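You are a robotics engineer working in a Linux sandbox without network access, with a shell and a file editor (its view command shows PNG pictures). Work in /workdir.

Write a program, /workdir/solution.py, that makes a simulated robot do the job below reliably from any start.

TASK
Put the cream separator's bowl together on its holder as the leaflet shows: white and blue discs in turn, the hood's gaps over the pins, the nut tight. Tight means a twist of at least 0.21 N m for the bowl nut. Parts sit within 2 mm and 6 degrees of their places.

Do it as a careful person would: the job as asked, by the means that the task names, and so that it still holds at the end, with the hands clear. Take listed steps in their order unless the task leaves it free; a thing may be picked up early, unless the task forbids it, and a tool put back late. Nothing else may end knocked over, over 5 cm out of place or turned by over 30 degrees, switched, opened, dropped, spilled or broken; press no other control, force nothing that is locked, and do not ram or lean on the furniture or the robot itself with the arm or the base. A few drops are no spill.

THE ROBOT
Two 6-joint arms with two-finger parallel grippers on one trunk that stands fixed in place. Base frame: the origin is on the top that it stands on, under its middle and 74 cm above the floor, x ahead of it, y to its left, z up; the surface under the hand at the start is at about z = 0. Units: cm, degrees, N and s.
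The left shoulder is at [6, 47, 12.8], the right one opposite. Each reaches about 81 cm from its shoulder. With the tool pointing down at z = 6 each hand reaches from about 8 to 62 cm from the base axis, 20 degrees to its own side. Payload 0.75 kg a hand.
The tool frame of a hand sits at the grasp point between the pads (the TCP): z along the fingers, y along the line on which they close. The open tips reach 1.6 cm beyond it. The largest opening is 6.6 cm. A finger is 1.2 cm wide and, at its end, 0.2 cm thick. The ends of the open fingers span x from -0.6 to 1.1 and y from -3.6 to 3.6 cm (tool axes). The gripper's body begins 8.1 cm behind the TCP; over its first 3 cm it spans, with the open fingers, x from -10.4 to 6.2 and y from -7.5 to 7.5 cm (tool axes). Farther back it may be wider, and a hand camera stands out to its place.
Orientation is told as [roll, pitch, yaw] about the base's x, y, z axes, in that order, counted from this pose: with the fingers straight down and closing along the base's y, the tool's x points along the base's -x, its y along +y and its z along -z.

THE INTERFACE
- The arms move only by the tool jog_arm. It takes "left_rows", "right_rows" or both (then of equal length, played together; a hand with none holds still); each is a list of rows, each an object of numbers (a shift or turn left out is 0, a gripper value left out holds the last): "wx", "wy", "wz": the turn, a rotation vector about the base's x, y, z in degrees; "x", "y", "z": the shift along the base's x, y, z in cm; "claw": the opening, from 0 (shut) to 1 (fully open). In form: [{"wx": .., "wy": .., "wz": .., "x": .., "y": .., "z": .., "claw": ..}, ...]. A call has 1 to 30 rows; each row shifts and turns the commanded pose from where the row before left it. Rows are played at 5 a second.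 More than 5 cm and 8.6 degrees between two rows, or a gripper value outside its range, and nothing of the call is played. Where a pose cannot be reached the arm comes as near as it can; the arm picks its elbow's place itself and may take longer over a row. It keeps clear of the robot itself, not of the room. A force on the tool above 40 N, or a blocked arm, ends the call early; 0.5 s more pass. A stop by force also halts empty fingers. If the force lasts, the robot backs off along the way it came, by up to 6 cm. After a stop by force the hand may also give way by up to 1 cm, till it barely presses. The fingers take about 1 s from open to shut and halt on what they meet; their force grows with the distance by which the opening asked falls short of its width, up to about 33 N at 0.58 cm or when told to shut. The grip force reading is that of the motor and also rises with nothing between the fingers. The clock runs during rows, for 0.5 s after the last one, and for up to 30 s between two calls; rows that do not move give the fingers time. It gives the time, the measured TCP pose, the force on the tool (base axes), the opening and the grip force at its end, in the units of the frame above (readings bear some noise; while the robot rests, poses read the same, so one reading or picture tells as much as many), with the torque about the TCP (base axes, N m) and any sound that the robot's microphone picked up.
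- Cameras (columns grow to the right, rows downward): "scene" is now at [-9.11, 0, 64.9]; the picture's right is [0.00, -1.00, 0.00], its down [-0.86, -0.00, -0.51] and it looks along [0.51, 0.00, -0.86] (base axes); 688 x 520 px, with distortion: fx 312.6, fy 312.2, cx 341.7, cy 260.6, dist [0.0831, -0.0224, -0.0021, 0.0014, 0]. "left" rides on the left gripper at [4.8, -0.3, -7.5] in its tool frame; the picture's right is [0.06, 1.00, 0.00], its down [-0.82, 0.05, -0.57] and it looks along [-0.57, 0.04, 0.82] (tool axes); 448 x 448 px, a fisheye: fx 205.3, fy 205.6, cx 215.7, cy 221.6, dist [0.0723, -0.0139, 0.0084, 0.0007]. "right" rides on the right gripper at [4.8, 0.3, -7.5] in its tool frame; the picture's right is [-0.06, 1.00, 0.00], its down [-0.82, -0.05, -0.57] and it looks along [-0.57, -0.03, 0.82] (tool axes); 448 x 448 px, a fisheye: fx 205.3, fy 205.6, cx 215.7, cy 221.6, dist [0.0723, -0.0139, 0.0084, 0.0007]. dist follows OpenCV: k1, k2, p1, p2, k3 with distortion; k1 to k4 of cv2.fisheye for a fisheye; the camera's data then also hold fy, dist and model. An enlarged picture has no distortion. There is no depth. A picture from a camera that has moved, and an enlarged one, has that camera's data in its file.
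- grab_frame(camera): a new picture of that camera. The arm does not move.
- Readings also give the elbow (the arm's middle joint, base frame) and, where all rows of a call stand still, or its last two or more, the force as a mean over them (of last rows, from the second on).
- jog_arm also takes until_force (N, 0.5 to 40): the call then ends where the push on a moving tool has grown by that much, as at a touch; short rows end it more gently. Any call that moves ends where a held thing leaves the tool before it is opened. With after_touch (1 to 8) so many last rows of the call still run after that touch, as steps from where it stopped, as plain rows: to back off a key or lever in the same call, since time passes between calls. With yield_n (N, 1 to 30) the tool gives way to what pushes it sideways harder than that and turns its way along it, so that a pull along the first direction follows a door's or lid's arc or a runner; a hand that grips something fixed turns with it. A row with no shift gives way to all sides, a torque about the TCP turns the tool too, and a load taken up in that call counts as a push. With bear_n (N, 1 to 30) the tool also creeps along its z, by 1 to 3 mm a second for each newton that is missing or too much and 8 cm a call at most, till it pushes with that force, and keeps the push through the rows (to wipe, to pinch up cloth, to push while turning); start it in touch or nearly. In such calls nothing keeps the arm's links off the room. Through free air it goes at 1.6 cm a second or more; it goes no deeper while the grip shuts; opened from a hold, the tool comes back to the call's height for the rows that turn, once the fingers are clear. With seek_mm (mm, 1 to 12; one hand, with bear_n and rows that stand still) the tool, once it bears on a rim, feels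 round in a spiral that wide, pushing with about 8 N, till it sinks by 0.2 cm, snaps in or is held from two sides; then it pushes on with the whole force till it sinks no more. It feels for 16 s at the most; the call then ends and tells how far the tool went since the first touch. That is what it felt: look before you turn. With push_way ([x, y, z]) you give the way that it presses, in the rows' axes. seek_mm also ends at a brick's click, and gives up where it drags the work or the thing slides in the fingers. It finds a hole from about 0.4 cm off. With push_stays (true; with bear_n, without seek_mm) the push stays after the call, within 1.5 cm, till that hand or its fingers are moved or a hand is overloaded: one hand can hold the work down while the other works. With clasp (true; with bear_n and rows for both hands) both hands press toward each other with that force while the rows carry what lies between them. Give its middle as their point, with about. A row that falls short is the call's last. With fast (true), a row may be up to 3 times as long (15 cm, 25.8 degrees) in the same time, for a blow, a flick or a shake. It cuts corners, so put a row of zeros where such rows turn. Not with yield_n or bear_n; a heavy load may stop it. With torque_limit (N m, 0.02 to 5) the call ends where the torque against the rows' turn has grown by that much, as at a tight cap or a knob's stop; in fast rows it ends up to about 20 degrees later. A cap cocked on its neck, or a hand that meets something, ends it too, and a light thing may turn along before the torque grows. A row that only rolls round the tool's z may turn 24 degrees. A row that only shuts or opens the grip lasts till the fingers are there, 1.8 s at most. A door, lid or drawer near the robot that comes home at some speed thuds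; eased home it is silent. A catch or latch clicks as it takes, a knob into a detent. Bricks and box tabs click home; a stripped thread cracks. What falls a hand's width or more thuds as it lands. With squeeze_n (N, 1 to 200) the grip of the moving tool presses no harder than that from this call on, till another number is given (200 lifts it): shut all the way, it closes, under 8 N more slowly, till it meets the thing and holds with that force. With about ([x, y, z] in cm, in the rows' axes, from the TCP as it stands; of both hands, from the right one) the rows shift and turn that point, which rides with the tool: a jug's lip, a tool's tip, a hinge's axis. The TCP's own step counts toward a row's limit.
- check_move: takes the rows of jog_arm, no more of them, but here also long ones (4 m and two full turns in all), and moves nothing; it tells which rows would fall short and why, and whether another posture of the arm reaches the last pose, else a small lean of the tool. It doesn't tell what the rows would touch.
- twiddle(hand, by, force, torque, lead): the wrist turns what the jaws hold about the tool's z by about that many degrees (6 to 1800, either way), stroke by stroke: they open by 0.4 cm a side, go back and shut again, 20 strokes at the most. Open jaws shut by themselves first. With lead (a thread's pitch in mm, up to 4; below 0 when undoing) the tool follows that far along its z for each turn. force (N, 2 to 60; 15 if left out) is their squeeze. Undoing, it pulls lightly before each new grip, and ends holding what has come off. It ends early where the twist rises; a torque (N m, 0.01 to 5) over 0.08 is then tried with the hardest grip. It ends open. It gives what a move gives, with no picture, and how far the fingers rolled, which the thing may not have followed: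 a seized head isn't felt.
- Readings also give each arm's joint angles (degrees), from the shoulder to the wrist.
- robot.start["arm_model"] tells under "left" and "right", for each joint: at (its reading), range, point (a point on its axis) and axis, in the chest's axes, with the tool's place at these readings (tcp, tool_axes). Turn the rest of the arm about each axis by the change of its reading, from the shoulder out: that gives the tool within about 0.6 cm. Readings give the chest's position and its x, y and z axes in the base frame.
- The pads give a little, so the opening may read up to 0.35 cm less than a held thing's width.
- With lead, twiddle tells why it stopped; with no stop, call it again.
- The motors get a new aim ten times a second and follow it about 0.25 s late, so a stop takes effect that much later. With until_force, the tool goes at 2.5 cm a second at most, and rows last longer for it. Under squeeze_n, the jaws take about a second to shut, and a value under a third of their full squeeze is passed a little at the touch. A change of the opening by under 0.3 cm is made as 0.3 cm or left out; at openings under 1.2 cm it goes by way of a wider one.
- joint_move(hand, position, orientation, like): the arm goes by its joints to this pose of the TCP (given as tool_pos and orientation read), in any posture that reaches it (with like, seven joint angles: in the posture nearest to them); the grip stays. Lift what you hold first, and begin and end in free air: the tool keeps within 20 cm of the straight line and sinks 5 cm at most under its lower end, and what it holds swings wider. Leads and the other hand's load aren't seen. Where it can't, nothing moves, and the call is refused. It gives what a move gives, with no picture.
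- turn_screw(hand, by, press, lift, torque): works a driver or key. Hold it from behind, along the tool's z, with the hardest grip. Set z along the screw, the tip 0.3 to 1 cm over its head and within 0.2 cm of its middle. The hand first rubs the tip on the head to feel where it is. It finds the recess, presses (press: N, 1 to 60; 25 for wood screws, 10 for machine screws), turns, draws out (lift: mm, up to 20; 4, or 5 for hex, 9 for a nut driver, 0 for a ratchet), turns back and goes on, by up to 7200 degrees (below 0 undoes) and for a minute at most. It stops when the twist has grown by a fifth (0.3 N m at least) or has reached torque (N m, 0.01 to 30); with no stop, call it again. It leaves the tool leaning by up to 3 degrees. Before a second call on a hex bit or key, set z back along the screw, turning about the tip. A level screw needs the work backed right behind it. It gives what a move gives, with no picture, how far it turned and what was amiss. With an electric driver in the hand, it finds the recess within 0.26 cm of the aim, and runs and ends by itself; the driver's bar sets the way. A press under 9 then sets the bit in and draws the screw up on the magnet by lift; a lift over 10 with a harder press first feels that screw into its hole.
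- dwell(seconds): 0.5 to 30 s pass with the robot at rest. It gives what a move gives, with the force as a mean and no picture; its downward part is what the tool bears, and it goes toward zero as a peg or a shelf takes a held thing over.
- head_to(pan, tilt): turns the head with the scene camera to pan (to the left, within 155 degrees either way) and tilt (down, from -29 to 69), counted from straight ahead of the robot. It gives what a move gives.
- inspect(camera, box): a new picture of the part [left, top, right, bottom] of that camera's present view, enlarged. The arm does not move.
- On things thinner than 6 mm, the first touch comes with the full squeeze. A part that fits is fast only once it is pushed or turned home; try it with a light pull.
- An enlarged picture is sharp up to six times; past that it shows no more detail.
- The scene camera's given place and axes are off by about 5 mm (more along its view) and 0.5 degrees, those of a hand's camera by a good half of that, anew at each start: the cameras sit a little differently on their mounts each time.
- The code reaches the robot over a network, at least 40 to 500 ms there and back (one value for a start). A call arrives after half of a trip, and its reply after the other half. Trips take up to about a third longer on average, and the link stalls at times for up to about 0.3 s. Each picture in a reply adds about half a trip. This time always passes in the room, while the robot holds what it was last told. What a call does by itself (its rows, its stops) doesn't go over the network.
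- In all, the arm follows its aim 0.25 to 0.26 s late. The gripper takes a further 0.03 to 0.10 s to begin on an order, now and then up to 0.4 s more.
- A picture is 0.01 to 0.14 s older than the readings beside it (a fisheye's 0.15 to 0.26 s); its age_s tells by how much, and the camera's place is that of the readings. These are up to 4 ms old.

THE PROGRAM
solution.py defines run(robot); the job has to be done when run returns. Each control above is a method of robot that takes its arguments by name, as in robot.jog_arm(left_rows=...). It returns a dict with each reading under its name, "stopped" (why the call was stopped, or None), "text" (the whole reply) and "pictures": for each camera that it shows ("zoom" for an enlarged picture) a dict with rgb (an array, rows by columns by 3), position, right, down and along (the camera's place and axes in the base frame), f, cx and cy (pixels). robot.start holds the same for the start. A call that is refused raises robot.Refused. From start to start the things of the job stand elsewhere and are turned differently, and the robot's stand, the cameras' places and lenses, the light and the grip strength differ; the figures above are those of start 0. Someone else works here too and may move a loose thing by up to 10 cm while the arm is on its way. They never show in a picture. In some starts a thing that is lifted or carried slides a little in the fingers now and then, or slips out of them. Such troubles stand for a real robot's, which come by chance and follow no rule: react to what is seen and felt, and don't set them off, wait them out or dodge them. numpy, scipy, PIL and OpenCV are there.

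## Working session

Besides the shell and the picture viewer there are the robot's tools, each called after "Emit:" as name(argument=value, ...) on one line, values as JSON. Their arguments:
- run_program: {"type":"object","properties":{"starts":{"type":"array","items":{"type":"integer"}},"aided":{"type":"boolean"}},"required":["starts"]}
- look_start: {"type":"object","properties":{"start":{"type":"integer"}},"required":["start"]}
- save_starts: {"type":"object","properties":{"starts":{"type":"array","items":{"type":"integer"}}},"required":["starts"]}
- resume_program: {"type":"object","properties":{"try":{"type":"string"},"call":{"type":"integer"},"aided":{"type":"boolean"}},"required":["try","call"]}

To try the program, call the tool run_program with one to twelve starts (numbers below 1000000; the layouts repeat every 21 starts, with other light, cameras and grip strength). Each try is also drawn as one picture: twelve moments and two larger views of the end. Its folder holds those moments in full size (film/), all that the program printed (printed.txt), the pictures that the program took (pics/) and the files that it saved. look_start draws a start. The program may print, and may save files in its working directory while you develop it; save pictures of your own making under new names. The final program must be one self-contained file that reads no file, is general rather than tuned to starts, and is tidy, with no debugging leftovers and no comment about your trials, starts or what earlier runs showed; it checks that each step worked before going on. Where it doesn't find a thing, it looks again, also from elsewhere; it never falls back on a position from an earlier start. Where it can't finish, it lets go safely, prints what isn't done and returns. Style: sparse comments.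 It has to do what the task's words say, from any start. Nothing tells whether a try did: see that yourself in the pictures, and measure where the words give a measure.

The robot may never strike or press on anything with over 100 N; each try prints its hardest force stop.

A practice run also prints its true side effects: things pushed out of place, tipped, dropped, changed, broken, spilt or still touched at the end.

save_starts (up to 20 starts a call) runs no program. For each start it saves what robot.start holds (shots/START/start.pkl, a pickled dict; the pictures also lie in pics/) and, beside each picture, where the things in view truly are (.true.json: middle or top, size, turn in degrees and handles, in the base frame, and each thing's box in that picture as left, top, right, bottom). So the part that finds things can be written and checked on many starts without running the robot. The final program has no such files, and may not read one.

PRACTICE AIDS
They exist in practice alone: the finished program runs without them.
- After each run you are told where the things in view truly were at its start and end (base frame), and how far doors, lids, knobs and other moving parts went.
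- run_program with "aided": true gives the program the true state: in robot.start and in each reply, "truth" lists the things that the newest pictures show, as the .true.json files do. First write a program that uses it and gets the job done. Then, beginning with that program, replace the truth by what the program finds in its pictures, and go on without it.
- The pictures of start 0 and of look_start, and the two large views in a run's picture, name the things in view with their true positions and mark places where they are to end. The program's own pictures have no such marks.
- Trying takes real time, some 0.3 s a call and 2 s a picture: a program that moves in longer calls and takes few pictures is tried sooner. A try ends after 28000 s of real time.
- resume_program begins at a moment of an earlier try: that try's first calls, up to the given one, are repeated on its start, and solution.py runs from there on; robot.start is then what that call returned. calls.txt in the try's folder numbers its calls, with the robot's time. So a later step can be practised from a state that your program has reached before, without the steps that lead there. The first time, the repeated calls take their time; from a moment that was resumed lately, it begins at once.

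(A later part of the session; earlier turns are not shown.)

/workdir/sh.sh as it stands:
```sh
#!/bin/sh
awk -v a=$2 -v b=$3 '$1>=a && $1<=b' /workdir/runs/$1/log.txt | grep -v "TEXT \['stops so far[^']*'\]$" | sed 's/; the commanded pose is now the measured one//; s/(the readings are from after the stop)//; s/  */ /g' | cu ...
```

Emit:
run_program(starts=[57,48,38,52,47,37], aided=true)

```text
start 57: the program ran to its end; ended at 1336 s after 683 calls; force stops 0; side effects: none; picture: runs/019_start57/film.png
truly, at the start (base frame, cm): bowl base middle [25.7, 58.7, 5.3], turned 32.0 degrees; sealing ring middle [13.0, -32.4, 1.5], turned -100.0 degrees; distributor cone middle [51.9, 30.5, 2.9], turned 74.0 degrees; white disc middle [19.5, 17.6, 3.0], turned -94.0 degrees; blue disc middle [26.0, -26.9, 3.0], turned -90.0 degrees; white disc middle [28.7, 17.0, 3.0], turned -94.0 degrees; blue disc middle [20.2, 26.7, 3.0], turned -94.0 degrees; white disc middle [26.0, -17.7, 3.0], turned -90.0 degrees; blue disc middle [35.2, -8.5, 3.0], turned -90.0 degrees; white disc middle [26.0, -8.5, 3.0], turned -90.0 degrees; blue disc middle [20.8, 35.9, 3.0], turned -94.0 degrees; white disc middle [29.3, 26.1, 3.0], turned -94.0 degrees; red top disc middle [35.2, -17.7, 3.7], turned -90.0 degrees; bowl hood middle [43.6, -33.5, 3.6], turned 26.0 degrees; bowl nut middle [15.7, -19.7, 0.7], turned 69.0 degrees; bowl rest middle [26.5, 48.0, 1.0], turned -90.0 degrees
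truly, at the end (base frame, cm): bowl base middle [26.5, 5.0, 6.7], turned -91.0 degrees; sealing ring middle [26.5, 4.9, 3.4], turned -95.0 degrees; distributor cone middle [26.5, 4.9, 6.4], turned 21.0 degrees; white disc middle [26.4, 4.9, 7.6], turned -41.0 degrees; blue disc middle [15.2, 5.5, 1.0], turned -1.0 degrees; white disc middle [20.8, 11.5, 1.5], turned 135.0 degrees; blue disc middle [34.0, 2.5, 1.3], turned -30.0 degrees; white disc middle [34.0, 2.5, 1.0], turned 164.0 degrees; blue disc middle [26.5, 4.9, 5.6], turned -110.0 degrees; white disc middle [26.4, 4.9, 5.3], turned -131.0 degrees; red top disc middle [35.1, -17.7, 3.7], turned -90.0 degrees; bowl hood middle [43.6, -33.5, 3.6], turned 26.0 degrees; bowl nut middle [15.7, -19.7, 0.7], turned 69.0 degrees; bowl rest middle [26.5, 48.0, 1.0], turned -90.0 degrees; drying board middle [26.1, 26.7, 2.3], turned -89.0 degrees; ring rest middle [13.0, -32.5, 0.7], turned -100.0 degrees
0 faults [0.04 0.25 0.  ] {'white disc': 2}
133 Setback: FAULT dropped white disc at [24.33  8.74 15.32]
149 Setback: the white disc is not in its seat
209 Setback: the fingers do not come round the white disc
297 Setback: the bowl does not look as it should
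309 Setback: the white disc needs another grip
333 Setback: the left arm was stopped: stopped in row 10 (left hand): the held thing left the tool; the commanded pose is now the measured one
361 Setback: the right arm was stopped: stopped in row 10 (right hand): the held thing left the tool; the commanded pose is now the measured one
389 Setback: the right arm was stopped: stopped in row 8 (right hand): the held thing left the tool; the commanded pose is now the measured one
406 Setback: the white disc is not in its seat
432 Setback: the right arm was stopped: stopped in row 7 (right hand): the held thing left the tool; the commanded pose is now the measured one
469 Setback: the blue disc has left the fingers
475 Setback: the blue disc is not in its seat
497 Setback: the blue disc has left the fingers
503 Setback: the blue disc is not in its seat
511 Setback: the blue disc is not where it was seen
544 Setback: the hand does not come to rest over the blue disc
561 Setback: the fingers do not come round the blue disc
606 Setback: the left arm was stopped: stopped in row 10 (left hand): the held thing left the tool; the commanded pose is now the measured one
612 Setback: the blue disc is not in its seat
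624 Setback: the fingers do not come round the blue disc
633 Setback: the blue disc is not where it was seen
672 Setback: the left arm was stopped: stopped in row 9 (left hand): the held thing left the tool; the commanded pose is now the measured one
672 Not done: blue disc, white disc, top disc, hood, nut (the left arm was stopped: stopped in row 9 (left hand): the held thing left the tool; the commanded pose is now the measured one)
end: 683 calls 1336s cpu 114

start 48: the program ran to its end; ended at 956 s after 617 calls; force stops 0; side effects: none; picture: runs/019_start48/film.png
truly, at the start (base frame, cm): bowl base middle [37.6, 36.8, 5.3], turned 47.0 degrees; sealing ring middle [23.8, -54.1, 1.5], turned -96.0 degrees; distributor cone middle [36.8, 14.5, 2.9], turned -114.0 degrees; white disc middle [17.3, 2.7, 3.0], turned -84.0 degrees; blue disc middle [21.0, -41.9, 3.0], turned -90.0 degrees; white disc middle [26.5, 3.6, 3.0], turned -84.0 degrees; blue disc middle [16.3, 11.8, 3.0], turned -84.0 degrees; white disc middle [21.0, -32.7, 3.0], turned -90.0 degrees; blue disc middle [30.2, -23.5, 3.0], turned -90.0 degrees; white disc middle [21.0, -23.5, 3.0], turned -90.0 degrees; blue disc middle [15.4, 21.0, 3.0], turned -84.0 degrees; white disc middle [25.5, 12.8, 3.0], turned -84.0 degrees; red top disc middle [30.2, -32.7, 3.7], turned -90.0 degrees; bowl hood middle [43.6, -32.0, 3.6], turned 161.0 degrees; bowl nut middle [3.2, -19.0, 0.7], turned 35.0 degrees; leaflet middle [55.3, 2.4, 13.3], turned -90.0 degrees
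truly, at the end (base frame, cm): bowl base middle [21.5, -10.0, 6.7], turned -93.0 degrees; sealing ring middle [21.5, -10.0, 3.4], turned -11.0 degrees; distributor cone middle [21.5, -9.9, 6.4], turned -121.0 degrees; white disc middle [21.5, -9.9, 4.6], turned -100.0 degrees; blue disc middle [21.5, -9.9, 7.0], turned -65.0 degrees; white disc middle [21.5, -9.9, 5.2], turned -70.0 degrees; blue disc middle [21.5, -9.9, 4.9], turned -101.0 degrees; white disc middle [21.5, -9.9, 7.3], turned -65.0 degrees; blue disc middle [21.5, -9.9, 6.3], turned -63.0 degrees; white disc middle [21.5, -9.8, 6.6], turned -95.0 degrees; blue disc middle [21.5, -9.8, 5.6], turned -100.0 degrees; white disc middle [21.5, -9.9, 5.9], turned -119.0 degrees; red top disc middle [21.5, -9.9, 8.4], turned -55.0 degrees; bowl hood middle [21.5, -9.9, 7.2], turned -93.0 degrees; bowl nut middle [21.5, -10.0, 11.4], turned 16.0 degrees; ring rest middle [23.8, -54.1, 0.7], turned -96.0 degrees
0 faults [-1.24  0.38  0.  ] {'white disc': 2}
145 Setback: FAULT dropped white disc at [17.48  3.65 15.23]
150 Setback: the white disc is not in its seat
end: 617 calls 956s cpu 72

start 38: the program ran to its end; ended at 516 s after 327 calls; force stops 0; side effects: none; picture: runs/019_start38/film.png
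truly, at the start (base frame, cm): bowl base middle [30.0, 48.9, 5.3], turned 35.0 degrees; sealing ring middle [25.0, -47.7, 1.5], turned -115.0 degrees; distributor cone middle [44.5, 35.2, 3.6], turned -160.0 degrees; white disc middle [31.6, 12.6, 3.0], turned -99.0 degrees; blue disc middle [24.8, -30.4, 3.0], turned -91.0 degrees; white disc middle [40.7, 11.3, 3.0], turned -99.0 degrees; blue disc middle [33.0, 21.7, 3.0], turned -99.0 degrees; white disc middle [25.0, -21.2, 3.0], turned -91.0 degrees; blue disc middle [34.4, -12.1, 3.0], turned -91.0 degrees; white disc middle [25.2, -12.0, 3.0], turned -91.0 degrees; blue disc middle [34.3, 30.8, 3.0], turned -99.0 degrees; white disc middle [42.1, 20.4, 3.0], turned -99.0 degrees; red top disc middle [34.2, -21.3, 3.7], turned -91.0 degrees; bowl hood middle [50.0, -32.2, 3.6], turned 33.0 degrees; bowl nut middle [36.9, -41.6, 0.7], turned 68.0 degrees; drying board middle [29.6, -21.3, 2.3], turned -91.0 degrees
truly, at the end (base frame, cm): bowl base middle [26.6, 0.0, 6.7], turned -90.0 degrees; sealing ring middle [32.9, -22.5, 3.5], turned -6.0 degrees; distributor cone middle [44.5, 35.2, 3.6], turned -160.0 degrees; white disc middle [31.6, 12.6, 3.0], turned -99.0 degrees; blue disc middle [24.8, -30.4, 3.0], turned -91.0 degrees; white disc middle [40.7, 11.3, 3.0], turned -99.0 degrees; blue disc middle [33.0, 21.7, 3.0], turned -99.0 degrees; white disc middle [25.0, -21.2, 3.0], turned -91.0 degrees; blue disc middle [34.4, -12.1, 3.0], turned -91.0 degrees; white disc middle [25.2, -12.0, 3.0], turned -91.0 degrees; blue disc middle [34.3, 30.8, 3.0], turned -99.0 degrees; white disc middle [42.1, 20.4, 3.0], turned -99.0 degrees; red top disc middle [34.2, -21.2, 3.7], turned -90.0 degrees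; bowl hood middle [50.0, -32.2, 3.6], turned 33.0 degrees; bowl nut middle [36.9, -41.6, 0.7], turned 68.0 degrees; ring rest middle [24.9, -47.6, 0.7], turned -115.0 degrees
0 faults [-0.16 -0.47  0.  ] {'white disc': 2}
75 Setback: the ring has left the fingers
81 Setback: the ring is not in its seat
95 Setback: the fingers missed the ring
101 Setback: the ring is not in its seat
108 Setback: the ring is not where it was seen
143 Setback: the ring lies out of reach
154 Setback: the ring lies out of reach
164 Setback: the ring lies out of reach
190 Setback: the ring lies out of reach
216 Setback: the ring lies out of reach
270 Setback: the ring is not where it was seen
326 Setback: the ring is not where it was seen
326 Not done: ring, cone, white disc, blue disc, white disc, blue disc, white disc, blue disc, white disc, blue disc, white disc, top disc, hood, nut (the ring is not where it was seen)
end: 327 calls 516s cpu 190

start 52: the program ran to its end; ended at 973 s after 643 calls; force stops 0; side effects: none; picture: runs/019_start52/film.png
truly, at the start (base frame, cm): bowl base middle [17.4, 55.6, 5.3], turned -113.0 degrees; sealing ring middle [39.1, -37.5, 1.5], turned -111.0 degrees; distributor cone middle [36.7, 43.5, 3.4], turned -144.0 degrees; white disc middle [28.4, 17.0, 3.0], turned -84.0 degrees; blue disc middle [25.8, -25.7, 3.0], turned -90.0 degrees; white disc middle [37.6, 18.0, 3.0], turned -84.0 degrees; blue disc middle [27.4, 26.1, 3.0], turned -84.0 degrees; white disc middle [25.8, -16.5, 3.0], turned -90.0 degrees; blue disc middle [34.9, -7.3, 3.0], turned -90.0 degrees; white disc middle [25.7, -7.3, 3.0], turned -90.0 degrees; blue disc middle [26.4, 35.3, 3.0], turned -84.0 degrees; white disc middle [36.5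, 27.2, 3.0], turned -84.0 degrees; red top disc middle [35.0, -16.5, 3.7], turned -90.0 degrees; bowl hood middle [46.5, -18.5, 3.6], turned -61.0 degrees; bowl nut middle [14.8, -33.0, 0.7], turned 153.0 degrees; ring rest middle [39.1, -37.5, 0.7], turned -111.0 degrees
truly, at the end (base frame, cm): bowl base middle [26.5, 5.0, 6.7], turned -93.0 degrees; bowl hood middle [26.5, 5.1, 7.2], turned -94.0 degrees; bowl nut middle [26.5, 5.0, 11.4], turned -117.0 degrees; bowl rest middle [26.5, 48.0, 1.0], turned -90.0 degrees; ring rest middle [39.2, -37.6, 0.7], turned -111.0 degrees; drying board middle [32.0, 26.6, 2.3], turned -84.0 degrees
0 faults [-0.22  0.13  0.  ] {'blue disc': 2}
38 Setback: the left arm was stopped: stopped in row 8 (left hand): the held thing left the tool; the commanded pose is now the measured one
43 Setback: the base is not in its seat
189 Setback: FAULT dropped blue disc at [26.9   5.84 14.71]
end: 643 calls 973s cpu 72

start 47: the program ran to its end; ended at 1358 s after 715 calls; force stops 0; side effects: none; picture: runs/019_start47/film.png
truly, at the start (base frame, cm): bowl base middle [43.0, 45.5, 5.3], turned -8.0 degrees; sealing ring middle [28.4, -52.0, 1.5], turned -88.0 degrees; distributor cone middle [2.7, 29.1, 2.9], turned 1.0 degrees; white disc middle [22.2, 7.9, 3.0], turned -101.0 degrees; blue disc middle [24.0, -36.6, 3.0], turned -76.0 degrees; white disc middle [31.2, 6.1, 3.0], turned -101.0 degrees; blue disc middle [24.0, 16.9, 3.0], turned -101.0 degrees; white disc middle [21.7, -27.7, 3.0], turned -76.0 degrees; blue disc middle [28.4, -16.5, 3.0], turned -76.0 degrees; white disc middle [19.5, -18.8, 3.0], turned -76.0 degrees; blue disc middle [25.8, 25.9, 3.0], turned -101.0 degrees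; white disc middle [33.0, 15.1, 3.0], turned -101.0 degrees; red top disc middle [30.6, -25.4, 3.7], turned -76.0 degrees; bowl hood middle [45.6, -54.2, 3.6], turned 134.0 degrees; bowl nut middle [49.0, -21.5, 0.7], turned -67.0 degrees; drying board middle [28.5, 16.0, 2.3], turned -101.0 degrees
truly, at the end (base frame, cm): bowl base middle [26.5, -5.0, 6.7], turned -93.0 degrees; sealing ring middle [26.5, -4.9, 3.4], turned -17.0 degrees; distributor cone middle [26.5, -5.0, 6.4], turned 52.0 degrees; white disc middle [26.4, -5.0, 7.3], turned 117.0 degrees; blue disc middle [26.5, -5.0, 7.0], turned -41.0 degrees; white disc middle [26.4, -5.1, 4.6], turned -103.0 degrees; blue disc middle [26.5, -5.1, 4.9], turned -105.0 degrees; white disc middle [26.5, -5.0, 6.6], turned -81.0 degrees; blue disc middle [26.5, -5.1, 6.3], turned -80.0 degrees; white disc middle [26.5, -5.0, 5.9], turned -89.0 degrees; blue disc middle [26.5, -5.0, 5.6], turned -110.0 degrees; white disc middle [26.5, -5.0, 5.2], turned -121.0 degrees; red top disc middle [26.5, -5.0, 8.4], turned -50.0 degrees; bowl hood middle [26.5, -4.9, 7.2], turned 86.0 degrees; bowl nut middle [26.5, -5.0, 11.4], turned -46.0 degrees; ring rest middle [28.3, -52.0, 0.7], turned -90.0 degrees
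0 faults [-0.44 -0.67  0.  ] {'white disc': 2}
167 Setback: FAULT dropped white disc at [24.65 -2.89 14.92]
172 Setback: the white disc is not in its seat
177 Setback: the white disc is not where it was seen
end: 715 calls 1358s cpu 76

start 37: the program ran to its end; ended at 1270 s after 808 calls; force stops 0; side effects: none; picture: runs/019_start37/film.png
truly, at the start (base frame, cm): bowl base middle [31.2, 36.3, 5.3], turned -116.0 degrees; sealing ring middle [19.0, -56.5, 1.5], turned -68.0 degrees; distributor cone middle [38.2, 9.9, 2.9], turned -82.0 degrees; white disc middle [15.3, 3.0, 3.0], turned -96.0 degrees; blue disc middle [22.4, -42.2, 3.0], turned -93.0 degrees; white disc middle [24.5, 2.1, 3.0], turned -96.0 degrees; blue disc middle [16.3, 12.2, 3.0], turned -96.0 degrees; white disc middle [22.8, -33.0, 3.0], turned -93.0 degrees; blue disc middle [32.4, -24.3, 3.0], turned -93.0 degrees; white disc middle [23.2, -23.8, 3.0], turned -93.0 degrees; blue disc middle [17.2, 21.3, 3.0], turned -96.0 degrees; white disc middle [25.4, 11.2, 3.0], turned -96.0 degrees; red top disc middle [32.0, -33.5, 3.7], turned -93.0 degrees; bowl hood middle [31.5, -48.3, 4.5], turned -94.0 degrees; bowl nut middle [44.5, -35.8, 0.7], turned -89.0 degrees; drying board middle [20.8, 11.7, 2.3], turned -96.0 degrees
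truly, at the end (base frame, cm): bowl base middle [21.5, -10.0, 6.7], turned 87.0 degrees; sealing ring middle [21.4, -10.0, 3.4], turned 36.0 degrees; distributor cone middle [21.5, -10.0, 6.4], turned -129.0 degrees; white disc middle [21.5, -10.1, 5.2], turned -110.0 degrees; blue disc middle [21.5, -10.0, 7.0], turned -59.0 degrees; white disc middle [21.4, -10.0, 4.6], turned -45.0 degrees; blue disc middle [21.5, -10.0, 4.9], turned -146.0 degrees; white disc middle [21.5, -10.0, 7.3], turned -66.0 degrees; blue disc middle [21.5, -10.0, 6.3], turned -65.0 degrees; white disc middle [21.5, -10.0, 6.6], turned -86.0 degrees; blue disc middle [21.5, -10.0, 5.6], turned -66.0 degrees; white disc middle [21.5, -10.0, 5.9], turned -81.0 degrees; red top disc middle [21.5, -10.0, 8.4], turned -56.0 degrees; bowl hood middle [21.5, -10.0, 7.2], turned 88.0 degrees; bowl nut middle [21.5, -10.0, 11.4], turned -45.0 degrees; ring rest middle [19.0, -56.5, 0.7], turned -68.0 degrees
0 faults [ 0.09 -0.49  0.  ] {'blue disc': 2}
36 Setback: the left arm was stopped: stopped in row 6 (left hand): the held thing left the tool; the commanded pose is now the measured one
41 Setback: the base is not in its seat
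127 Setback: the bowl does not look as it should
144 Setback: the bowl does not look as it should
331 Setback: FAULT dropped blue disc at [18.92  0.36 11.98]
336 Setback: the blue disc is not in its seat
end: 808 calls 1270s cpu 104
```

```bash
cd /workdir && export OMP_NUM_THREADS=1 && ./sh.sh 019_start38 60 330 230 | grep -v "claw\|CHECK\|unreachable" | cut -c1-230 | head -70
```

```text
61 112s sight 2.5 ring s0.91 L0.82 [ 24.72 -47.89 1.29] y-0 t0.9 true [25.0, -47.7, 1.5] err [-0.28 -0.19 -0.01] y-115 t0
62 112s grip ring right twist 3 lean 10
66 117s sight 0.8 ring s0.81 L0.81 [ 24.64 -47.8 1.29] y-0 t0.8 true [25.0, -47.7, 1.5] err [-0.36 -0.1 -0.01] y-115 t0
72 128s picked 5.57 ('ring s0.91 L0.92 [ 24.37 -47.71 5.05] y-0 t0.7 true [24.7, -47.6, 5.3] err [-0.33 -0.11 -0.05] y-114 t1', array([ 0.41, -0.01, 1.65]))
74 140s TEXT ['heard: thud']
75 140s watch#75 seen 289 sup 0.71 jump 0.1 [-0.02 -0.01 0.02] | held ring s0.91 L0.92 [25.98 0.72 13.47] y67 t0.3 true [32.9, -22.5, 3.5] err [-6.92 23.22 10.17] y-6 t42
75 140s PRINT Setback: the ring has left the fingers
80 143s watch#80 seen 286 sup 0.69 jump 0.3 [-0.01 -0.02 0.09]
81 143s ring seated False [-2.36 1.07] L -0.00 true [ 6.3 -22.5] 3.5
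81 143s PRINT Setback: the ring is not in its seat
84 146s grip ring right twist -7 lean 10
86 148s sight 2.5 ring s0.39 L0.61 [25.52 -0.7 5.41] y67 t1.7 true [32.9, -22.5, 3.5] err [-7.38 21.81 2.11] y-6 t42
87 148s grip ring right twist -7 lean 10
91 154s sight 0.8 ring s0.56 L0.57 [25.31 -0.71 4.83] y67 t1.4 true [32.9, -22.5, 3.5] err [-7.59 21.78 1.53] y-6 t42
95 159s picked 5.97 None
95 159s PRINT Setback: the fingers missed the ring
99 164s watch#99 seen 297 sup 0.61 jump 0.1 [-0.04 -0.04 0.13]
100 164s ring seated False [-1.99 -0.82] L -0.00 true [ 6.3 -22.5] 3.5
101 164s PRINT Setback: the ring is not in its seat
104 170s grip ring left twist -0 lean 20
108 185s sight 2.5 ring s0.26 L0.26 [63.09 69.18 -0.01] y-1 t15.5 true [32.9, -22.5, 3.5] err [30.18 91.74 -3.31] y-6 t42
108 185s picked 4.35 None
108 185s PRINT Setback: the ring is not where it was seen
120 195s survey 0 [26.13 0.41 0. ] cone 0.77 [44.3 34.6 0.7] white disc 0.96 [31.3 12.9 2. ] white disc 0.96 [40.3 11.5 2. ] white disc 0.95 [ 24.6 -20.6 1.9] white disc 0.95 [ 24.8 -11.5 1.9] white disc 0.95 [41.8 20.6 2. ] blue 
128 198s survey 25 [26.13 0.41 0. ] cone 0.77 [44.3 34.6 0.7] white disc 0.96 [31.3 12.9 2. ] white disc 0.96 [40.3 11.5 2. ] white disc 0.95 [ 24.6 -20.6 1.9] white disc 0.95 [ 24.8 -11.5 1.9] white disc 0.95 [41.8 20.6 2. ] blue
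136 206s survey -25 [26.13 0.41 0. ] cone 0.77 [44.3 34.6 0.7] white disc 0.96 [31.3 12.9 2. ] white disc 0.96 [40.3 11.5 2. ] white disc 0.95 [ 24.6 -20.6 1.9] white disc 0.95 [ 24.8 -11.5 1.9] white disc 0.95 [41.8 20.6 2. ] blu
143 220s grip ring None
143 220s picked 6.58 None
143 220s PRINT Setback: the ring lies out of reach
154 228s survey 0 [26.13 0.41 0. ] cone 0.77 [44.3 34.6 0.7] white disc 0.96 [31.3 12.9 2. ] white disc 0.96 [40.3 11.5 2. ] white disc 0.95 [ 24.6 -20.6 1.9] white disc 0.95 [ 24.8 -11.5 1.9] white disc 0.95 [41.8 20.6 2. ] blue 
154 228s grip ring None
154 228s picked 6.58 None
154 228s PRINT Setback: the ring lies out of reach
164 238s survey 0 [26.13 0.41 0. ] cone 0.77 [44.3 34.6 0.7] white disc 0.96 [31.3 12.9 2. ] white disc 0.96 [40.3 11.5 2. ] white disc 0.95 [ 24.6 -20.6 1.9] white disc 0.95 [ 24.8 -11.5 1.9] white disc 0.95 [41.8 20.6 2. ] blue 
164 238s grip ring None
164 238s picked 6.58 None
164 238s PRINT Setback: the ring lies out of reach
174 249s survey 0 [26.13 0.41 0. ] cone 0.77 [44.3 34.6 0.7] white disc 0.96 [31.3 12.9 2. ] white disc 0.96 [40.3 11.5 2. ] white disc 0.95 [ 24.6 -20.6 1.9] white disc 0.95 [ 24.8 -11.5 1.9] white disc 0.95 [41.8 20.6 2. ] blue 
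182 260s survey 25 [26.13 0.41 0. ] cone 0.77 [44.3 34.6 0.7] white disc 0.96 [31.3 12.9 2. ] white disc 0.96 [40.3 11.5 2. ] white disc 0.95 [ 24.6 -20.6 1.9] white disc 0.95 [ 24.8 -11.5 1.9] white disc 0.95 [41.8 20.6 2. ] blue
190 270s survey -25 [26.13 0.41 0. ] cone 0.77 [44.3 34.6 0.7] white disc 0.96 [31.3 12.9 2. ] white disc 0.96 [40.3 11.5 2. ] white disc 0.95 [ 24.6 -20.6 1.9] white disc 0.95 [ 24.8 -11.5 1.9] white disc 0.95 [41.8 20.6 2. ] blu
190 270s grip ring None
190 270s picked 6.58 None
190 270s PRINT Setback: the ring lies out of reach
200 281s survey 0 [26.13 0.41 0. ] cone 0.77 [44.3 34.6 0.7] white disc 0.96 [31.3 12.9 2. ] white disc 0.96 [40.3 11.5 2. ] white disc 0.95 [ 24.6 -20.6 1.9] white disc 0.95 [ 24.8 -11.5 1.9] white disc 0.95 [41.8 20.6 2. ] blue 
208 292s survey 25 [26.13 0.41 0. ] cone 0.77 [44.3 34.6 0.7] white disc 0.96 [31.3 12.9 2. ] white disc 0.96 [40.3 11.5 2. ] white disc 0.95 [ 24.6 -20.6 1.9] white disc 0.95 [ 24.8 -11.5 1.9] white disc 0.95 [41.8 20.6 2. ] blue
216 301s survey -25 [26.13 0.41 0. ] cone 0.77 [44.3 34.6 0.7] white disc 0.96 [31.3 12.9 2. ] white disc 0.96 [40.3 11.5 2. ] white disc 0.95 [ 24.6 -20.6 1.9] white disc 0.95 [ 24.8 -11.5 1.9] white disc 0.95 [41.8 20.6 2. ] blu
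216 301s grip ring None
216 301s picked 6.58 None
216 301s PRINT Setback: the ring lies out of reach
226 314s survey 0 [26.13 0.41 0. ] cone 0.77 [44.3 34.6 0.7] white disc 0.96 [31.3 12.9 2. ] white disc 0.96 [40.3 11.5 2. ] white disc 0.95 [ 24.6 -20.6 1.9] white disc 0.95 [ 24.8 -11.5 1.9] white disc 0.95 [41.8 20.6 2. ] blue 
234 324s survey 25 [26.13 0.41 0. ] cone 0.77 [44.3 34.6 0.7] white disc 0.96 [31.3 12.9 2. ] white disc 0.96 [40.3 11.5 2. ] white disc 0.95 [ 24.6 -20.6 1.9] white disc 0.95 [ 24.8 -11.5 1.9] white disc 0.95 [41.8 20.6 2. ] blue
242 333s survey -25 [26.13 0.41 0. ] cone 0.77 [44.3 34.6 0.7] white disc 0.96 [31.3 12.9 2. ] white disc 0.96 [40.3 11.5 2. ] white disc 0.95 [ 24.6 -20.6 1.9] white disc 0.95 [ 24.8 -11.5 1.9] white disc 0.95 [41.8 20.6 2. ] blu
266 388s grip ring left twist 135 lean 20
270 405s sight 2.5 ring s0.24 L0.13 [34.26 5.07 3.63] y-2 t37.3 true [32.9, -22.5, 3.5] err [ 1.37 27.69 0.29] y-6 t42
270 405s picked 4.35 None
270 405s PRINT Setback: the ring is not where it was seen
283 419s survey 0 [26.13 0.41 0. ] cone 0.77 [44.3 34.6 0.7] white disc 0.96 [31.3 12.9 2. ] white disc 0.96 [40.3 11.5 2. ] white disc 0.95 [ 24.6 -20.6 1.9] white disc 0.95 [ 24.8 -11.5 1.9] white disc 0.95 [41.8 20.6 2. ] blue 
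291 432s survey 25 [26.13 0.41 0. ] cone 0.77 [44.3 34.6 0.7] white disc 0.96 [31.3 12.9 2. ] white disc 0.96 [40.3 11.5 2. ] white disc 0.95 [ 24.6 -20.6 1.9] white disc 0.95 [ 24.8 -11.5 1.9] white disc 0.95 [41.8 20.6 2. ] blue
299 443s survey -25 [26.13 0.41 0. ] cone 0.77 [44.3 34.6 0.7] white disc 0.96 [31.3 12.9 2. ] white disc 0.96 [40.3 11.5 2. ] white disc 0.95 [ 24.6 -20.6 1.9] white disc 0.95 [ 24.8 -11.5 1.9] white disc 0.95 [41.8 20.6 2. ] blu
323 500s grip ring left twist 18 lean 10
326 512s sight 2.5 ring s0.16 L0.00 [43.74 54.94 1.44] y1 t16.4 true [32.9, -22.5, 3.5] err [10.84 77.5 -1.87] y-6 t42
326 512s picked 4.35 None
326 512s PRINT Setback: the ring is not where it was seen
326 512s PRINT Not done: ring, cone, white disc, blue disc, white disc, blue disc, white disc, blue disc, white disc, blue disc, white disc, top disc, hood, nut (the ring is not where it was seen)
```

```bash
cd /workdir && export OMP_NUM_THREADS=1 && ./sh.sh 019_start57 125 410 230 | grep -v "claw\|CHECK\|unreachable" | cut -c1-200 | head -130
```

```text
126 268s sight 0.8 white disc s0.81 L0.80 [19.35 17.34 1.92] y0 t0.7 true [19.5, 17.6, 3.0] err [-0.16 -0.25 -0.08] y-94 t0
129 273s picked 5.84 ('white disc s0.77 L0.70 [19.51 17.5 5.88] y0 t0.7 true [19.6, 17.6, 6.9] err [-0.11 -0.1 -0.02] y-93 t0', array([ 0.18, -0. , 1.14]))
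133 286s PRINT Setback: FAULT dropped white disc at [24.33 8.74 15.32]
138 291s watch#138 seen 281 sup 0.65 jump 0.1 [-0.13 0.15 0.13]
138 291s seated False white disc s0.25 L0.25 [26.63 5.15 3.4 ] y-3 t1.1 true [28.7, 17.0, 3.0] err [ -2.08 -11.86 1.4 ] y-94 t0 sup 0.9310344827586207
149 304s survey 0 [26.68 5.06 0. ] white disc 0.95 [26.2 -8.3 1.8] white disc 0.94 [ 26.2 -17.5 1.8] white disc 0.94 [29.1 17. 1.9] white disc 0.94 [29.8 26.1 1.9] blue disc 0.95 [21.5 36.1 1.6] blue 
149 304s PRINT Setback: the white disc is not in its seat
152 315s grip white disc left twist -8 lean 20
154 323s sight 2.5 white disc s1.00 L0.94 [28.77 17.13 1.82] y-0 t0.7 true [28.7, 17.0, 3.0] err [ 0.05 0.13 -0.18] y-94 t0
155 323s grip white disc left twist -7 lean 20
158 329s sight 0.8 white disc s0.79 L0.83 [28.64 17.02 1.8 ] y-0 t0.9 true [28.7, 17.0, 3.0] err [-0.08 0.03 -0.2 ] y-94 t0
161 334s picked 5.85 ('white disc s0.80 L0.77 [28.48 16.93 5.78] y-0 t0.3 true [28.5, 16.8, 6.9] err [-0.02 0.13 -0.12] y-94 t0', array([ 0.24, -0.01, 1.19]))
163 340s watch#163 seen 419 sup 0.78 jump 0.1 [-0.07 0. 0.03] | held white disc s0.69 L0.66 [26.61 5.05 13.45] y-4 t0.6 true [26.5, 5.0, 14.6] err [ 0.11 0.04 -0.15] y-98 t1
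168 347s watch#168 seen 417 sup 0.84 jump 0.1 [-0.07 -0.03 0.05] | held white disc s0.77 L0.72 [26.7 5.09 12.46] y-4 t0.3 true [26.6, 5.1, 13.6] err [ 0.1 -0.01 -0.14] y-98 t1
170 351s watch#170 seen 393 sup 0.50 jump 0.1 [ 0.02 -0.05 0.02] | held white disc s0.77 L0.94 [26.51 5.1 3.77] y-4 t1.3 true [26.5, 5.1, 4.9] err [ 0.02 0.02 -0.13] y-97 t1
170 351s lowered to 4.20 (0, 0, 0): 3.77 [-0.3, -0.4, 2.2]
174 358s watch#174 seen 309 sup 0.72 jump 0.2 [-0.13 -0.07 0.04]
174 358s seated True white disc s0.97 L0.97 [26.67 5.13 3.69] y-4 t0.3 true [26.5, 5.1, 4.6] err [0.16 0.03 0.09] y-97 t0 sup 0.9714285714285714
175 358s grip blue disc left twist -6 lean 20
177 364s sight 2.5 blue disc s0.87 L0.90 [20.13 26.74 1.9 ] y1 t0.9 true [20.2, 26.8, 3.0] err [-0.08 -0.07 -0.1 ] y-94 t0
178 364s grip blue disc left twist -5 lean 20
181 370s sight 0.8 blue disc s0.79 L0.76 [19.99 26.61 1.92] y1 t0.4 true [20.2, 26.8, 3.0] err [-0.21 -0.19 -0.08] y-94 t0
186 378s picked 5.84 ('blue disc s0.87 L0.80 [19.98 26.44 6.1 ] y1 t1.1 true [20.1, 26.5, 7.2] err [-0.14 -0.05 -0.1 ] y-94 t0', array([0.44, 0.01, 1.36]))
188 384s watch#188 seen 322 sup 0.82 jump 0.1 [-0.11 -0.03 -0. ] | held blue disc s0.68 L0.73 [26.69 4.98 12.84] y-4 t0.7 true [26.6, 5.1, 14.3] err [ 0.09 -0.14 -0.46] y-98 t4
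191 388s watch#191 seen 287 sup 0.87 jump 0.1 [-0.1 -0.05 -0.02] | held blue disc s0.70 L0.73 [26.7 5.04 12.4 ] y-4 t0.3 true [26.6, 5.2, 13.9] err [ 0.1 -0.16 -0.5 ] y-98 t5
193 392s watch#193 seen 395 sup 0.59 jump 0.2 [ 0.08 0.02 -0.01] | held blue disc s0.76 L0.81 [26.72 5.09 4.87] y-4 t3.4 true [26.6, 5.2, 6.1] err [ 0.1 -0.05 -0.24] y-98 t5
193 392s lowered to 4.54 (0, 0, 0): 4.87 [-0.2, -1.1, 3.1]
197 399s watch#197 seen 302 sup 0.72 jump 0.2 [-0.1 -0.07 0.06]
197 399s seated True blue disc s0.95 L0.95 [26.66 5.2 3.96] y-4 t0.6 true [26.5, 5.2, 4.9] err [ 0.15 -0.01 0.06] y-99 t0 sup 0.9324324324324325
198 399s grip white disc left twist -46 lean 0
200 407s sight 2.5 white disc s0.33 L0.36 [13.67 17.02 1.82] y2 t33.4 true [14.2, 17.3, 1.6] err [-0.04 -0.52 1.05] y-102 t150
201 407s grip white disc left twist 76 lean 10
204 421s sight 2.5 white disc s0.51 L0.68 [13.81 17.32 -0.04] y-2 t32.4 true [14.2, 17.3, 1.6] err [ 0.06 -0.28 -0.79] y-102 t150
205 421s grip white disc left twist 65 lean 10
209 429s sight 0.8 white disc s0.34 L0.52 [14.04 17.05 0.97] y0 t13.5 true [14.1, 17.2, 1.6] err [-0.04 -0.38 0.34] y-102 t151
209 429s picked 6.5 None
209 429s PRINT Setback: the fingers do not come round the white disc
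213 435s grip white disc left twist 11 lean 20
215 441s sight 2.5 white disc s0.97 L0.92 [29.27 26.3 1.87] y-0 t0.3 true [29.3, 26.2, 3.0] err [-0.03 0.1 -0.13] y-94 t0
216 441s grip white disc left twist 12 lean 20
220 448s sight 0.8 white disc s0.79 L0.77 [29.2 26.21 1.8 ] y0 t0.1 true [29.3, 26.2, 3.0] err [-0.1 0.01 -0.2 ] y-94 t0
226 458s picked 5.92 ('white disc s0.76 L0.78 [29.23 26.18 5.86] y-0 t0.5 true [29.3, 26.1, 7.0] err [-0.07 0.09 -0.14] y-94 t0', array([ 0.35, -0.02, 1.23]))
228 465s watch#228 seen 325 sup 0.79 jump 0.1 [-0.09 -0.04 0.03] | held white disc s0.72 L0.73 [26.62 4.98 13.5 ] y-34 t0.6 true [26.6, 5.0, 14.6] err [ 0.01 -0.03 -0.1 ] y-128 t0
231 469s watch#231 seen 313 sup 0.81 jump 0.1 [-0.09 -0.1 0.04] | held white disc s0.75 L0.74 [26.65 5. 12.35] y-34 t0.2 true [26.6, 5.0, 13.5] err [ 0.05 0. -0.15] y-128 t1
233 473s watch#233 seen 397 sup 0.62 jump 0.1 [ 0.01 -0.05 -0.01] | held white disc s0.82 L0.84 [26.68 5.1 4.8 ] y-34 t0.4 true [26.6, 5.2, 6.0] err [ 0.08 -0.09 -0.2 ] y-128 t1
233 473s lowered to 4.88 (0, 0, 0): 4.8 [1.0, -0.2, 3.3]
237 479s watch#237 seen 289 sup 0.72 jump 0.1 [-0.12 -0.07 0.09]
237 479s seated True white disc s0.96 L0.96 [26.69 5.22 4.38] y-34 t1.1 true [26.6, 5.2, 5.3] err [0.08 0. 0.08] y-128 t0 sup 0.8421052631578947
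240 479s grip blue disc left twist 35 lean 20
242 488s sight 2.5 blue disc s0.88 L0.93 [20.61 35.96 1.95] y2 t0.1 true [20.8, 36.0, 3.0] err [-0.19 -0.04 -0.05] y-94 t0
244 488s grip blue disc left twist -13 lean 20
246 494s sight 2.5 blue disc s0.88 L0.93 [20.68 36.23 1.89] y2 t0.9 true [20.8, 36.0, 3.0] err [-0.13 0.21 -0.11] y-94 t0
251 494s grip blue disc left twist -34 lean 20
253 501s sight 2.5 blue disc s0.90 L0.92 [20.71 36.32 1.82] y2 t1.3 true [20.8, 36.0, 3.0] err [-0.1 0.3 -0.18] y-94 t0
254 501s grip blue disc left twist -34 lean 20
257 507s sight 0.8 blue disc s0.83 L0.79 [20.56 36.22 1.81] y2 t1.1 true [20.8, 36.0, 3.0] err [-0.25 0.2 -0.19] y-94 t0
261 513s picked 5.93 ('blue disc s0.83 L0.78 [20.51 36.29 5.99] y2 t1.3 true [20.7, 36.0, 7.1] err [-0.21 0.28 -0.11] y-94 t0', array([ 0.3, -0. , 1.2]))
263 520s watch#263 seen 304 sup 0.82 jump 0.1 [-0.1 -0.05 0.02] | held blue disc s0.82 L0.72 [26.6 4.92 13.18] y8 t0.4 true [26.5, 5.0, 14.4] err [ 0.09 -0.09 -0.22] y-87 t1
268 528s watch#268 seen 303 sup 0.79 jump 0.1 [-0.1 -0.06 0.02] | held blue disc s0.78 L0.73 [26.78 4.97 12.41] y8 t0.4 true [26.7, 5.1, 13.6] err [ 0.08 -0.12 -0.19] y-88 t1
270 530s watch#270 seen 306 sup 0.79 jump 0.1 [-0.08 -0.07 0.02] | held blue disc s0.80 L0.72 [26.71 5.05 12.48] y8 t0.0 true [26.6, 5.1, 13.7] err [ 0.12 -0.05 -0.22] y-88 t1
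272 534s watch#272 seen 407 sup 0.64 jump 0.1 [-0.01 -0.05 0.01] | held blue disc s0.75 L0.79 [26.64 5.12 5.15] y8 t2.9 true [26.6, 5.2, 6.4] err [ 0.04 -0.13 -0.25] y-88 t1
272 534s lowered to 5.22 (0, 0, 0): 5.15 [-0.7, -1.2, 3.2]
276 541s watch#276 seen 266 sup 0.75 jump 0.2 [-0.14 -0.08 0.08]
276 541s seated True blue disc s0.83 L0.83 [26.72 5.1 4.62] y8 t0.4 true [26.6, 5.2, 5.6] err [ 0.11 -0.1 0.02] y-88 t0 sup 0.7903225806451613
277 541s grip white disc left twist 55 lean 0
279 548s sight 2.5 white disc s0.82 L0.81 [13.84 16.85 2.07] y-1 t16.0 true [14.1, 17.2, 1.6] err [-0.31 -0.62 1.43] y-102 t151
280 548s grip white disc left twist 35 lean 0
282 552s sight 2.5 white disc s0.80 L0.79 [13.78 16.84 2.09] y-3 t13.0 true [14.1, 17.2, 1.6] err [-0.41 -0.56 1.46] y-102 t151
283 552s grip white disc left twist 36 lean 0
286 558s sight 0.8 white disc s0.58 L0.61 [13.65 16.9 2.25] y-7 t15.5 true [14.1, 17.2, 1.6] err [-0.71 -0.38 1.61] y-102 t151
290 565s picked 5.87 ('white disc s0.57 L0.53 [13.53 17.16 6.01] y-9 t30.3 true [14.0, 17.4, 5.5] err [-0.95 -0.1 1.37] y-99 t150', array([0.21, 0.04, 1.7 ]))
293 574s watch#293 seen 5 sup 0.80 jump 0.0 [0.01 0.03 0. ] | held white disc s0.74 L0.71 [26.72 5.03 13.36] y-31 t1.5 true [26.6, 4.9, 13.1] err [0.1 0.14 1.26] y-124 t174
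295 577s watch#295 seen 5 sup 0.80 jump 0.1 [0.01 0.08 0.01] | held white disc s0.75 L0.73 [26.67 5.08 12.34] y-31 t0.4 true [26.5, 4.9, 12.1] err [0.17 0.19 1.24] y-124 t174
297 581s watch#297 seen 238 sup 0.27 jump 0.0 [0. 0. 0.] | held white disc s0.75 L0.73 [26.82 4.94 5.8 ] y-31 t0.5 true [26.6, 5.0, 7.5] err [ 0.21 -0.05 -0.7 ] y-121 t180
297 581s lowered to 5.46 (0, 0, 0): None [1.9, -2.4, 8.9]
297 581s PRINT Setback: the bowl does not look as it should
309 608s put back
309 608s PRINT Setback: the white disc needs another grip
313 613s grip white disc left twist -24 lean 0
315 618s sight 2.5 white disc s0.78 L0.73 [12.34 17.56 1.59] y-8 t7.5 true [12.6, 18.0, 1.0] err [-0.39 -0.44 1.58] y-106 t180
316 618s grip white disc left twist -32 lean 0
319 624s sight 0.8 white disc s0.67 L0.57 [12.29 17.64 1.65] y-8 t1.3 true [12.6, 18.0, 1.0] err [-0.33 -0.35 1.65] y-106 t180
324 633s picked 5.91 ('white disc s0.64 L0.53 [12.35 17.78 5.75] y-8 t3.1 true [12.6, 18.1, 5.0] err [-0.28 -0.37 1.75] y-105 t180', array([ 0.01, -0.02, 1.46]))
326 640s watch#326 seen 207 sup 0.85 jump 0.1 [-0.08 -0.01 0.05] | held white disc s0.52 L0.44 [26.66 5.43 13.78] y38 t7.6 true [26.7, 5.2, 12.7] err [0.02 0.11 2.07] y-59 t177
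328 642s watch#328 seen 255 sup 0.80 jump 0.1 [-0.05 -0.01 0.05] | held white disc s0.47 L0.51 [26.82 4.82 12.04] y38 t3.1 true [26.8, 4.7, 11.4] err [0.01 0.17 1.64] y-59 t175
330 645s watch#330 seen 237 sup 0.76 jump 0.1 [-0.06 -0.01 0.07] | held white disc s0.53 L0.54 [26.68 5.14 12.52] y38 t1.8 true [26.6, 5.0, 11.8] err [0.11 0.12 1.72] y-59 t178
332 648s watch#332 seen 246 sup 0.77 jump 0.1 [-0.07 -0. 0.04] | held white disc s0.52 L0.52 [26.66 5.04 12.32] y38 t0.6 true [26.6, 5.0, 11.6] err [0.05 0.05 1.72] y-60 t176
333 652s TEXT ['stopped in row 10 (left hand): the held thing left the tool']
333 652s lowered to 5.46 (0, 0, 0): None [-0.4, 0.1, 1.4]
333 652s PRINT Setback: the left arm was stopped: stopped in row 10 (left hand): the held thing left the tool
339 659s watch#339 seen 231 sup 0.73 jump 0.1 [-0.13 0.07 0.1 ]
339 659s seated True white disc s0.61 L0.61 [26.6 5.12 4.83] y38 t1.6 true [26.6, 4.8, 5.3] err [-0.01 0.34 0.53] y-126 t0 sup 0.5675675675675675
340 659s grip blue disc right twist 67 lean 20
345 681s sight 2.5 blue disc s0.90 L0.88 [35.18 -8.6 1.74] y3 t1.4 true [35.2, -8.5, 3.0] err [-0.04 -0.08 -0.26] y-90 t0
346 681s grip blue disc right twist 67 lean 20
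351 690s sight 0.8 blue disc s0.81 L0.77 [35.1 -8.63 1.78] y3 t1.5 true [35.2, -8.5, 3.0] err [-0.12 -0.11 -0.22] y-90 t0
356 698s picked 5.88 ('blue disc s0.81 L0.88 [34.89 -8.7 5.79] y3 t1.0 true [35.0, -8.6, 7.1] err [-0.13 -0.08 -0.31] y-90 t0', array([ 0.21, -0. , 1.26]))
358 705s watch#358 seen 286 sup 0.64 jump 0.0 [-0.04 0.01 0. ] | held blue disc s0.84 L0.83 [26.65 5.09 13.44] y-48 t0.6 true [26.5, 4.9, 14.6] err [ 0.15 0.18 -0.16] y-142 t0
360 708s watch#360 seen 273 sup 0.69 jump 0.0 [-0.02 0.04 0.01] | held blue disc s0.80 L0.84 [26.72 5.05 12.3 ] y-49 t0.4 true [26.6, 4.9, 13.5] err [ 0.12 0.15 -0.2 ] y-142 t1
361 713s TEXT ['stopped in row 10 (right hand): the held thing left the tool']
361 713s lowered to 5.90 (0, 0, 0): None [-2.5, -4.5, 0.7]
361 713s PRINT Setback: the right arm was stopped: stopped in row 10 (right hand): the held thing left the tool
367 721s watch#367 seen 228 sup 0.59 jump 0.0 [-0.08 -0.07 0.21]
367 721s seated True blue disc s0.40 L0.40 [26.7 4.99 5.18] y-49 t0.6 true [26.6, 5.1, 5.6] err [ 0.11 -0.12 0.58] y-103 t0 sup 0.4090909090909091
368 721s grip white disc right twist -2 lean 20
370 727s sight 2.5 white disc s0.98 L0.93 [25.88 -8.68 1.86] y0 t0.4 true [25.9, -8.5, 3.0] err [-0.02 -0.19 -0.14] y-90 t0
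371 727s grip white disc right twist -3 lean 20
376 736s sight 0.8 white disc s0.72 L0.74 [25.85 -8.67 1.87] y0 t0.7 true [25.9, -8.5, 3.0] err [-0.05 -0.18 -0.13] y-90 t0
382 746s picked 5.88 ('white disc s0.80 L0.81 [25.94 -8.57 5.99] y0 t1.0 true [26.0, -8.5, 7.2] err [-0.04 -0.08 -0.21] y-90 t0', array([0.35, 0.04, 1.24]))
384 751s watch#384 seen 279 sup 0.66 jump 0.1 [-0.03 -0.04 -0.03] | held white disc s0.79 L0.80 [26.88 5.39 13.05] y8 t0.3 true [26.8, 5.4, 14.2] err [ 0.08 -0.01 -0.15] y-82 t1
388 757s watch#388 seen 264 sup 0.75 jump 0.0 [-0.01 -0.01 0.01] | held white disc s0.82 L0.80 [26.66 5.13 12.39] y8 t0.3 true [26.5, 5.1, 13.5] err [ 0.16 0.03 -0.11] y-82 t1
389 762s TEXT ['stopped in row 8 (right hand): the held thing left the tool']
389 762s lowered to 6.24 (0, 0, 0): None [-1.3, -2.4, 0.7]
389 762s PRINT Setback: the right arm was stopped: stopped in row 8 (right hand): the held thing left the tool
395 770s watch#395 seen 238 sup 0.66 jump 0.1 [-0.05 -0.08 0.14]
395 770s seated False white disc s0.05 L0.05 [26.6 4.85 5.54] y8 t0.6 true [26.5, 5.1, 5.3] err [ 0.09 -0.25 1.24] y-127 t0 sup 0.3068181818181818
406 788s survey 0 [26.68 5.06 0. ] white disc 0.94 [ 26.2 -17.5 1.8] blue disc 0.91 [ 26.2 -26.6 1.7] top disc 0.78 [ 35.4 -17.5 1.7] hood 0.77 [ 43.5 -33.1 -0.2] nut 0.94 [ 15.9 -19.4 0. ] white disc
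406 788s PRINT Setback: the white disc is not in its seat
409 800s grip white disc right twist 4 lean 20
```

```bash
cd /workdir && export OMP_NUM_THREADS=1 && for d in runs/01[2-9]_*; do grep -H "left the fingers\|left the tool\|does not show in\|thud\|slid too" $d/log.txt | grep -v "TEXT.*left the tool" | head -4 | sed 's/runs.//; s/log.txt//' | cut -c1-150; done | grep -v 018_; ls runs | cut -c1-3 | uniq -c
```

```text
014_start9/:107 187s PRINT Trying again: the ring does not show in the bowl
016_start25/:359 519s PRINT Setback: the white disc does not show in the fingers
016_start25/:364 524s PRINT Setback: the white disc does not show in the fingers
016_start25/:399 571s PRINT Setback: the white disc does not show in the fingers
016_start31/:41 85s PRINT Setback: the left arm was stopped: stopped in row 3 (left hand): the held thing left the tool; the commanded pose is now the
016_start32/:42 80s PRINT Setback: the left arm was stopped: stopped in row 5 (left hand): the held thing left the tool; the commanded pose is now the
017_start44/:295 465s PRINT Setback: the blue disc has left the fingers
017_start45/:97 160s PRINT Setback: the ring has left the fingers
019_start37/:36 80s PRINT Setback: the left arm was stopped: stopped in row 6 (left hand): the held thing left the tool; the commanded pose is now the
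019_start38/:74 140s TEXT ['heard: thud']
019_start38/:75 140s PRINT Setback: the ring has left the fingers
019_start48/:143 243s TEXT ['heard: thud']
019_start52/:38 77s PRINT Setback: the left arm was stopped: stopped in row 8 (left hand): the held thing left the tool; the commanded pose is now the
019_start57/:333 652s PRINT Setback: the left arm was stopped: stopped in row 10 (left hand): the held thing left the tool; the commanded pose is now 
019_start57/:361 713s PRINT Setback: the right arm was stopped: stopped in row 10 (right hand): the held thing left the tool; the commanded pose is no
019_start57/:389 762s PRINT Setback: the right arm was stopped: stopped in row 8 (right hand): the held thing left the tool; the commanded pose is now
019_start57/:432 844s PRINT Setback: the right arm was stopped: stopped in row 7 (right hand): the held thing left the tool; the commanded pose is now
      1 002
      1 003
      1 004
      1 005
      1 006
      2 007
      2 008
      2 009
      1 010
     12 011
      1 012
      1 013
      4 014
      1 015
     12 016
     12 017
     10 018
      6 019grep: runs/012_start0/log.txt: No such file or directory
grep: runs/013_start0/log.txt: No such file or directory
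grep: runs/015_start3/log.txt: No such file or directory
```

```bash
cd /workdir && export OMP_NUM_THREADS=1 && python3 lv.py 019_start38 3 1.2 -75 86 -100 -116 -117 -119; ./sh.sh 019_start38 100 165 3000 | grep -o "^[0-9]* [0-9]*s \(survey\|grip\|unreach\|CHECK\).\{0,60\}\|ring 0\.[0-9]* \[[^]]*\]" | head -30
```

```text
104 170s grip ring left twist -0 lean 20
120 195s survey 0 [26.13 0.41 0. ] cone 0.77 [44.3 34.6 0.7] white disc 0.9
ring 0.27 [58.1 -8.5 1.2]
128 198s survey 25 [26.13 0.41 0. ] cone 0.77 [44.3 34.6 0.7] white disc 0.
ring 0.61 [ 52.4 -40. 3.1]
136 206s survey -25 [26.13 0.41 0. ] cone 0.77 [44.3 34.6 0.7] white disc 0
ring 0.61 [ 52.4 -40. 3.1]
143 220s grip ring None
154 228s survey 0 [26.13 0.41 0. ] cone 0.77 [44.3 34.6 0.7] white disc 0.9
ring 0.95 [ 59.8 -69. 1.9]
154 228s grip ring None
164 238s survey 0 [26.13 0.41 0. ] cone 0.77 [44.3 34.6 0.7] white disc 0.9
ring 0.75 [ 59.7 -69. 1.9]
164 238s grip ring None
```

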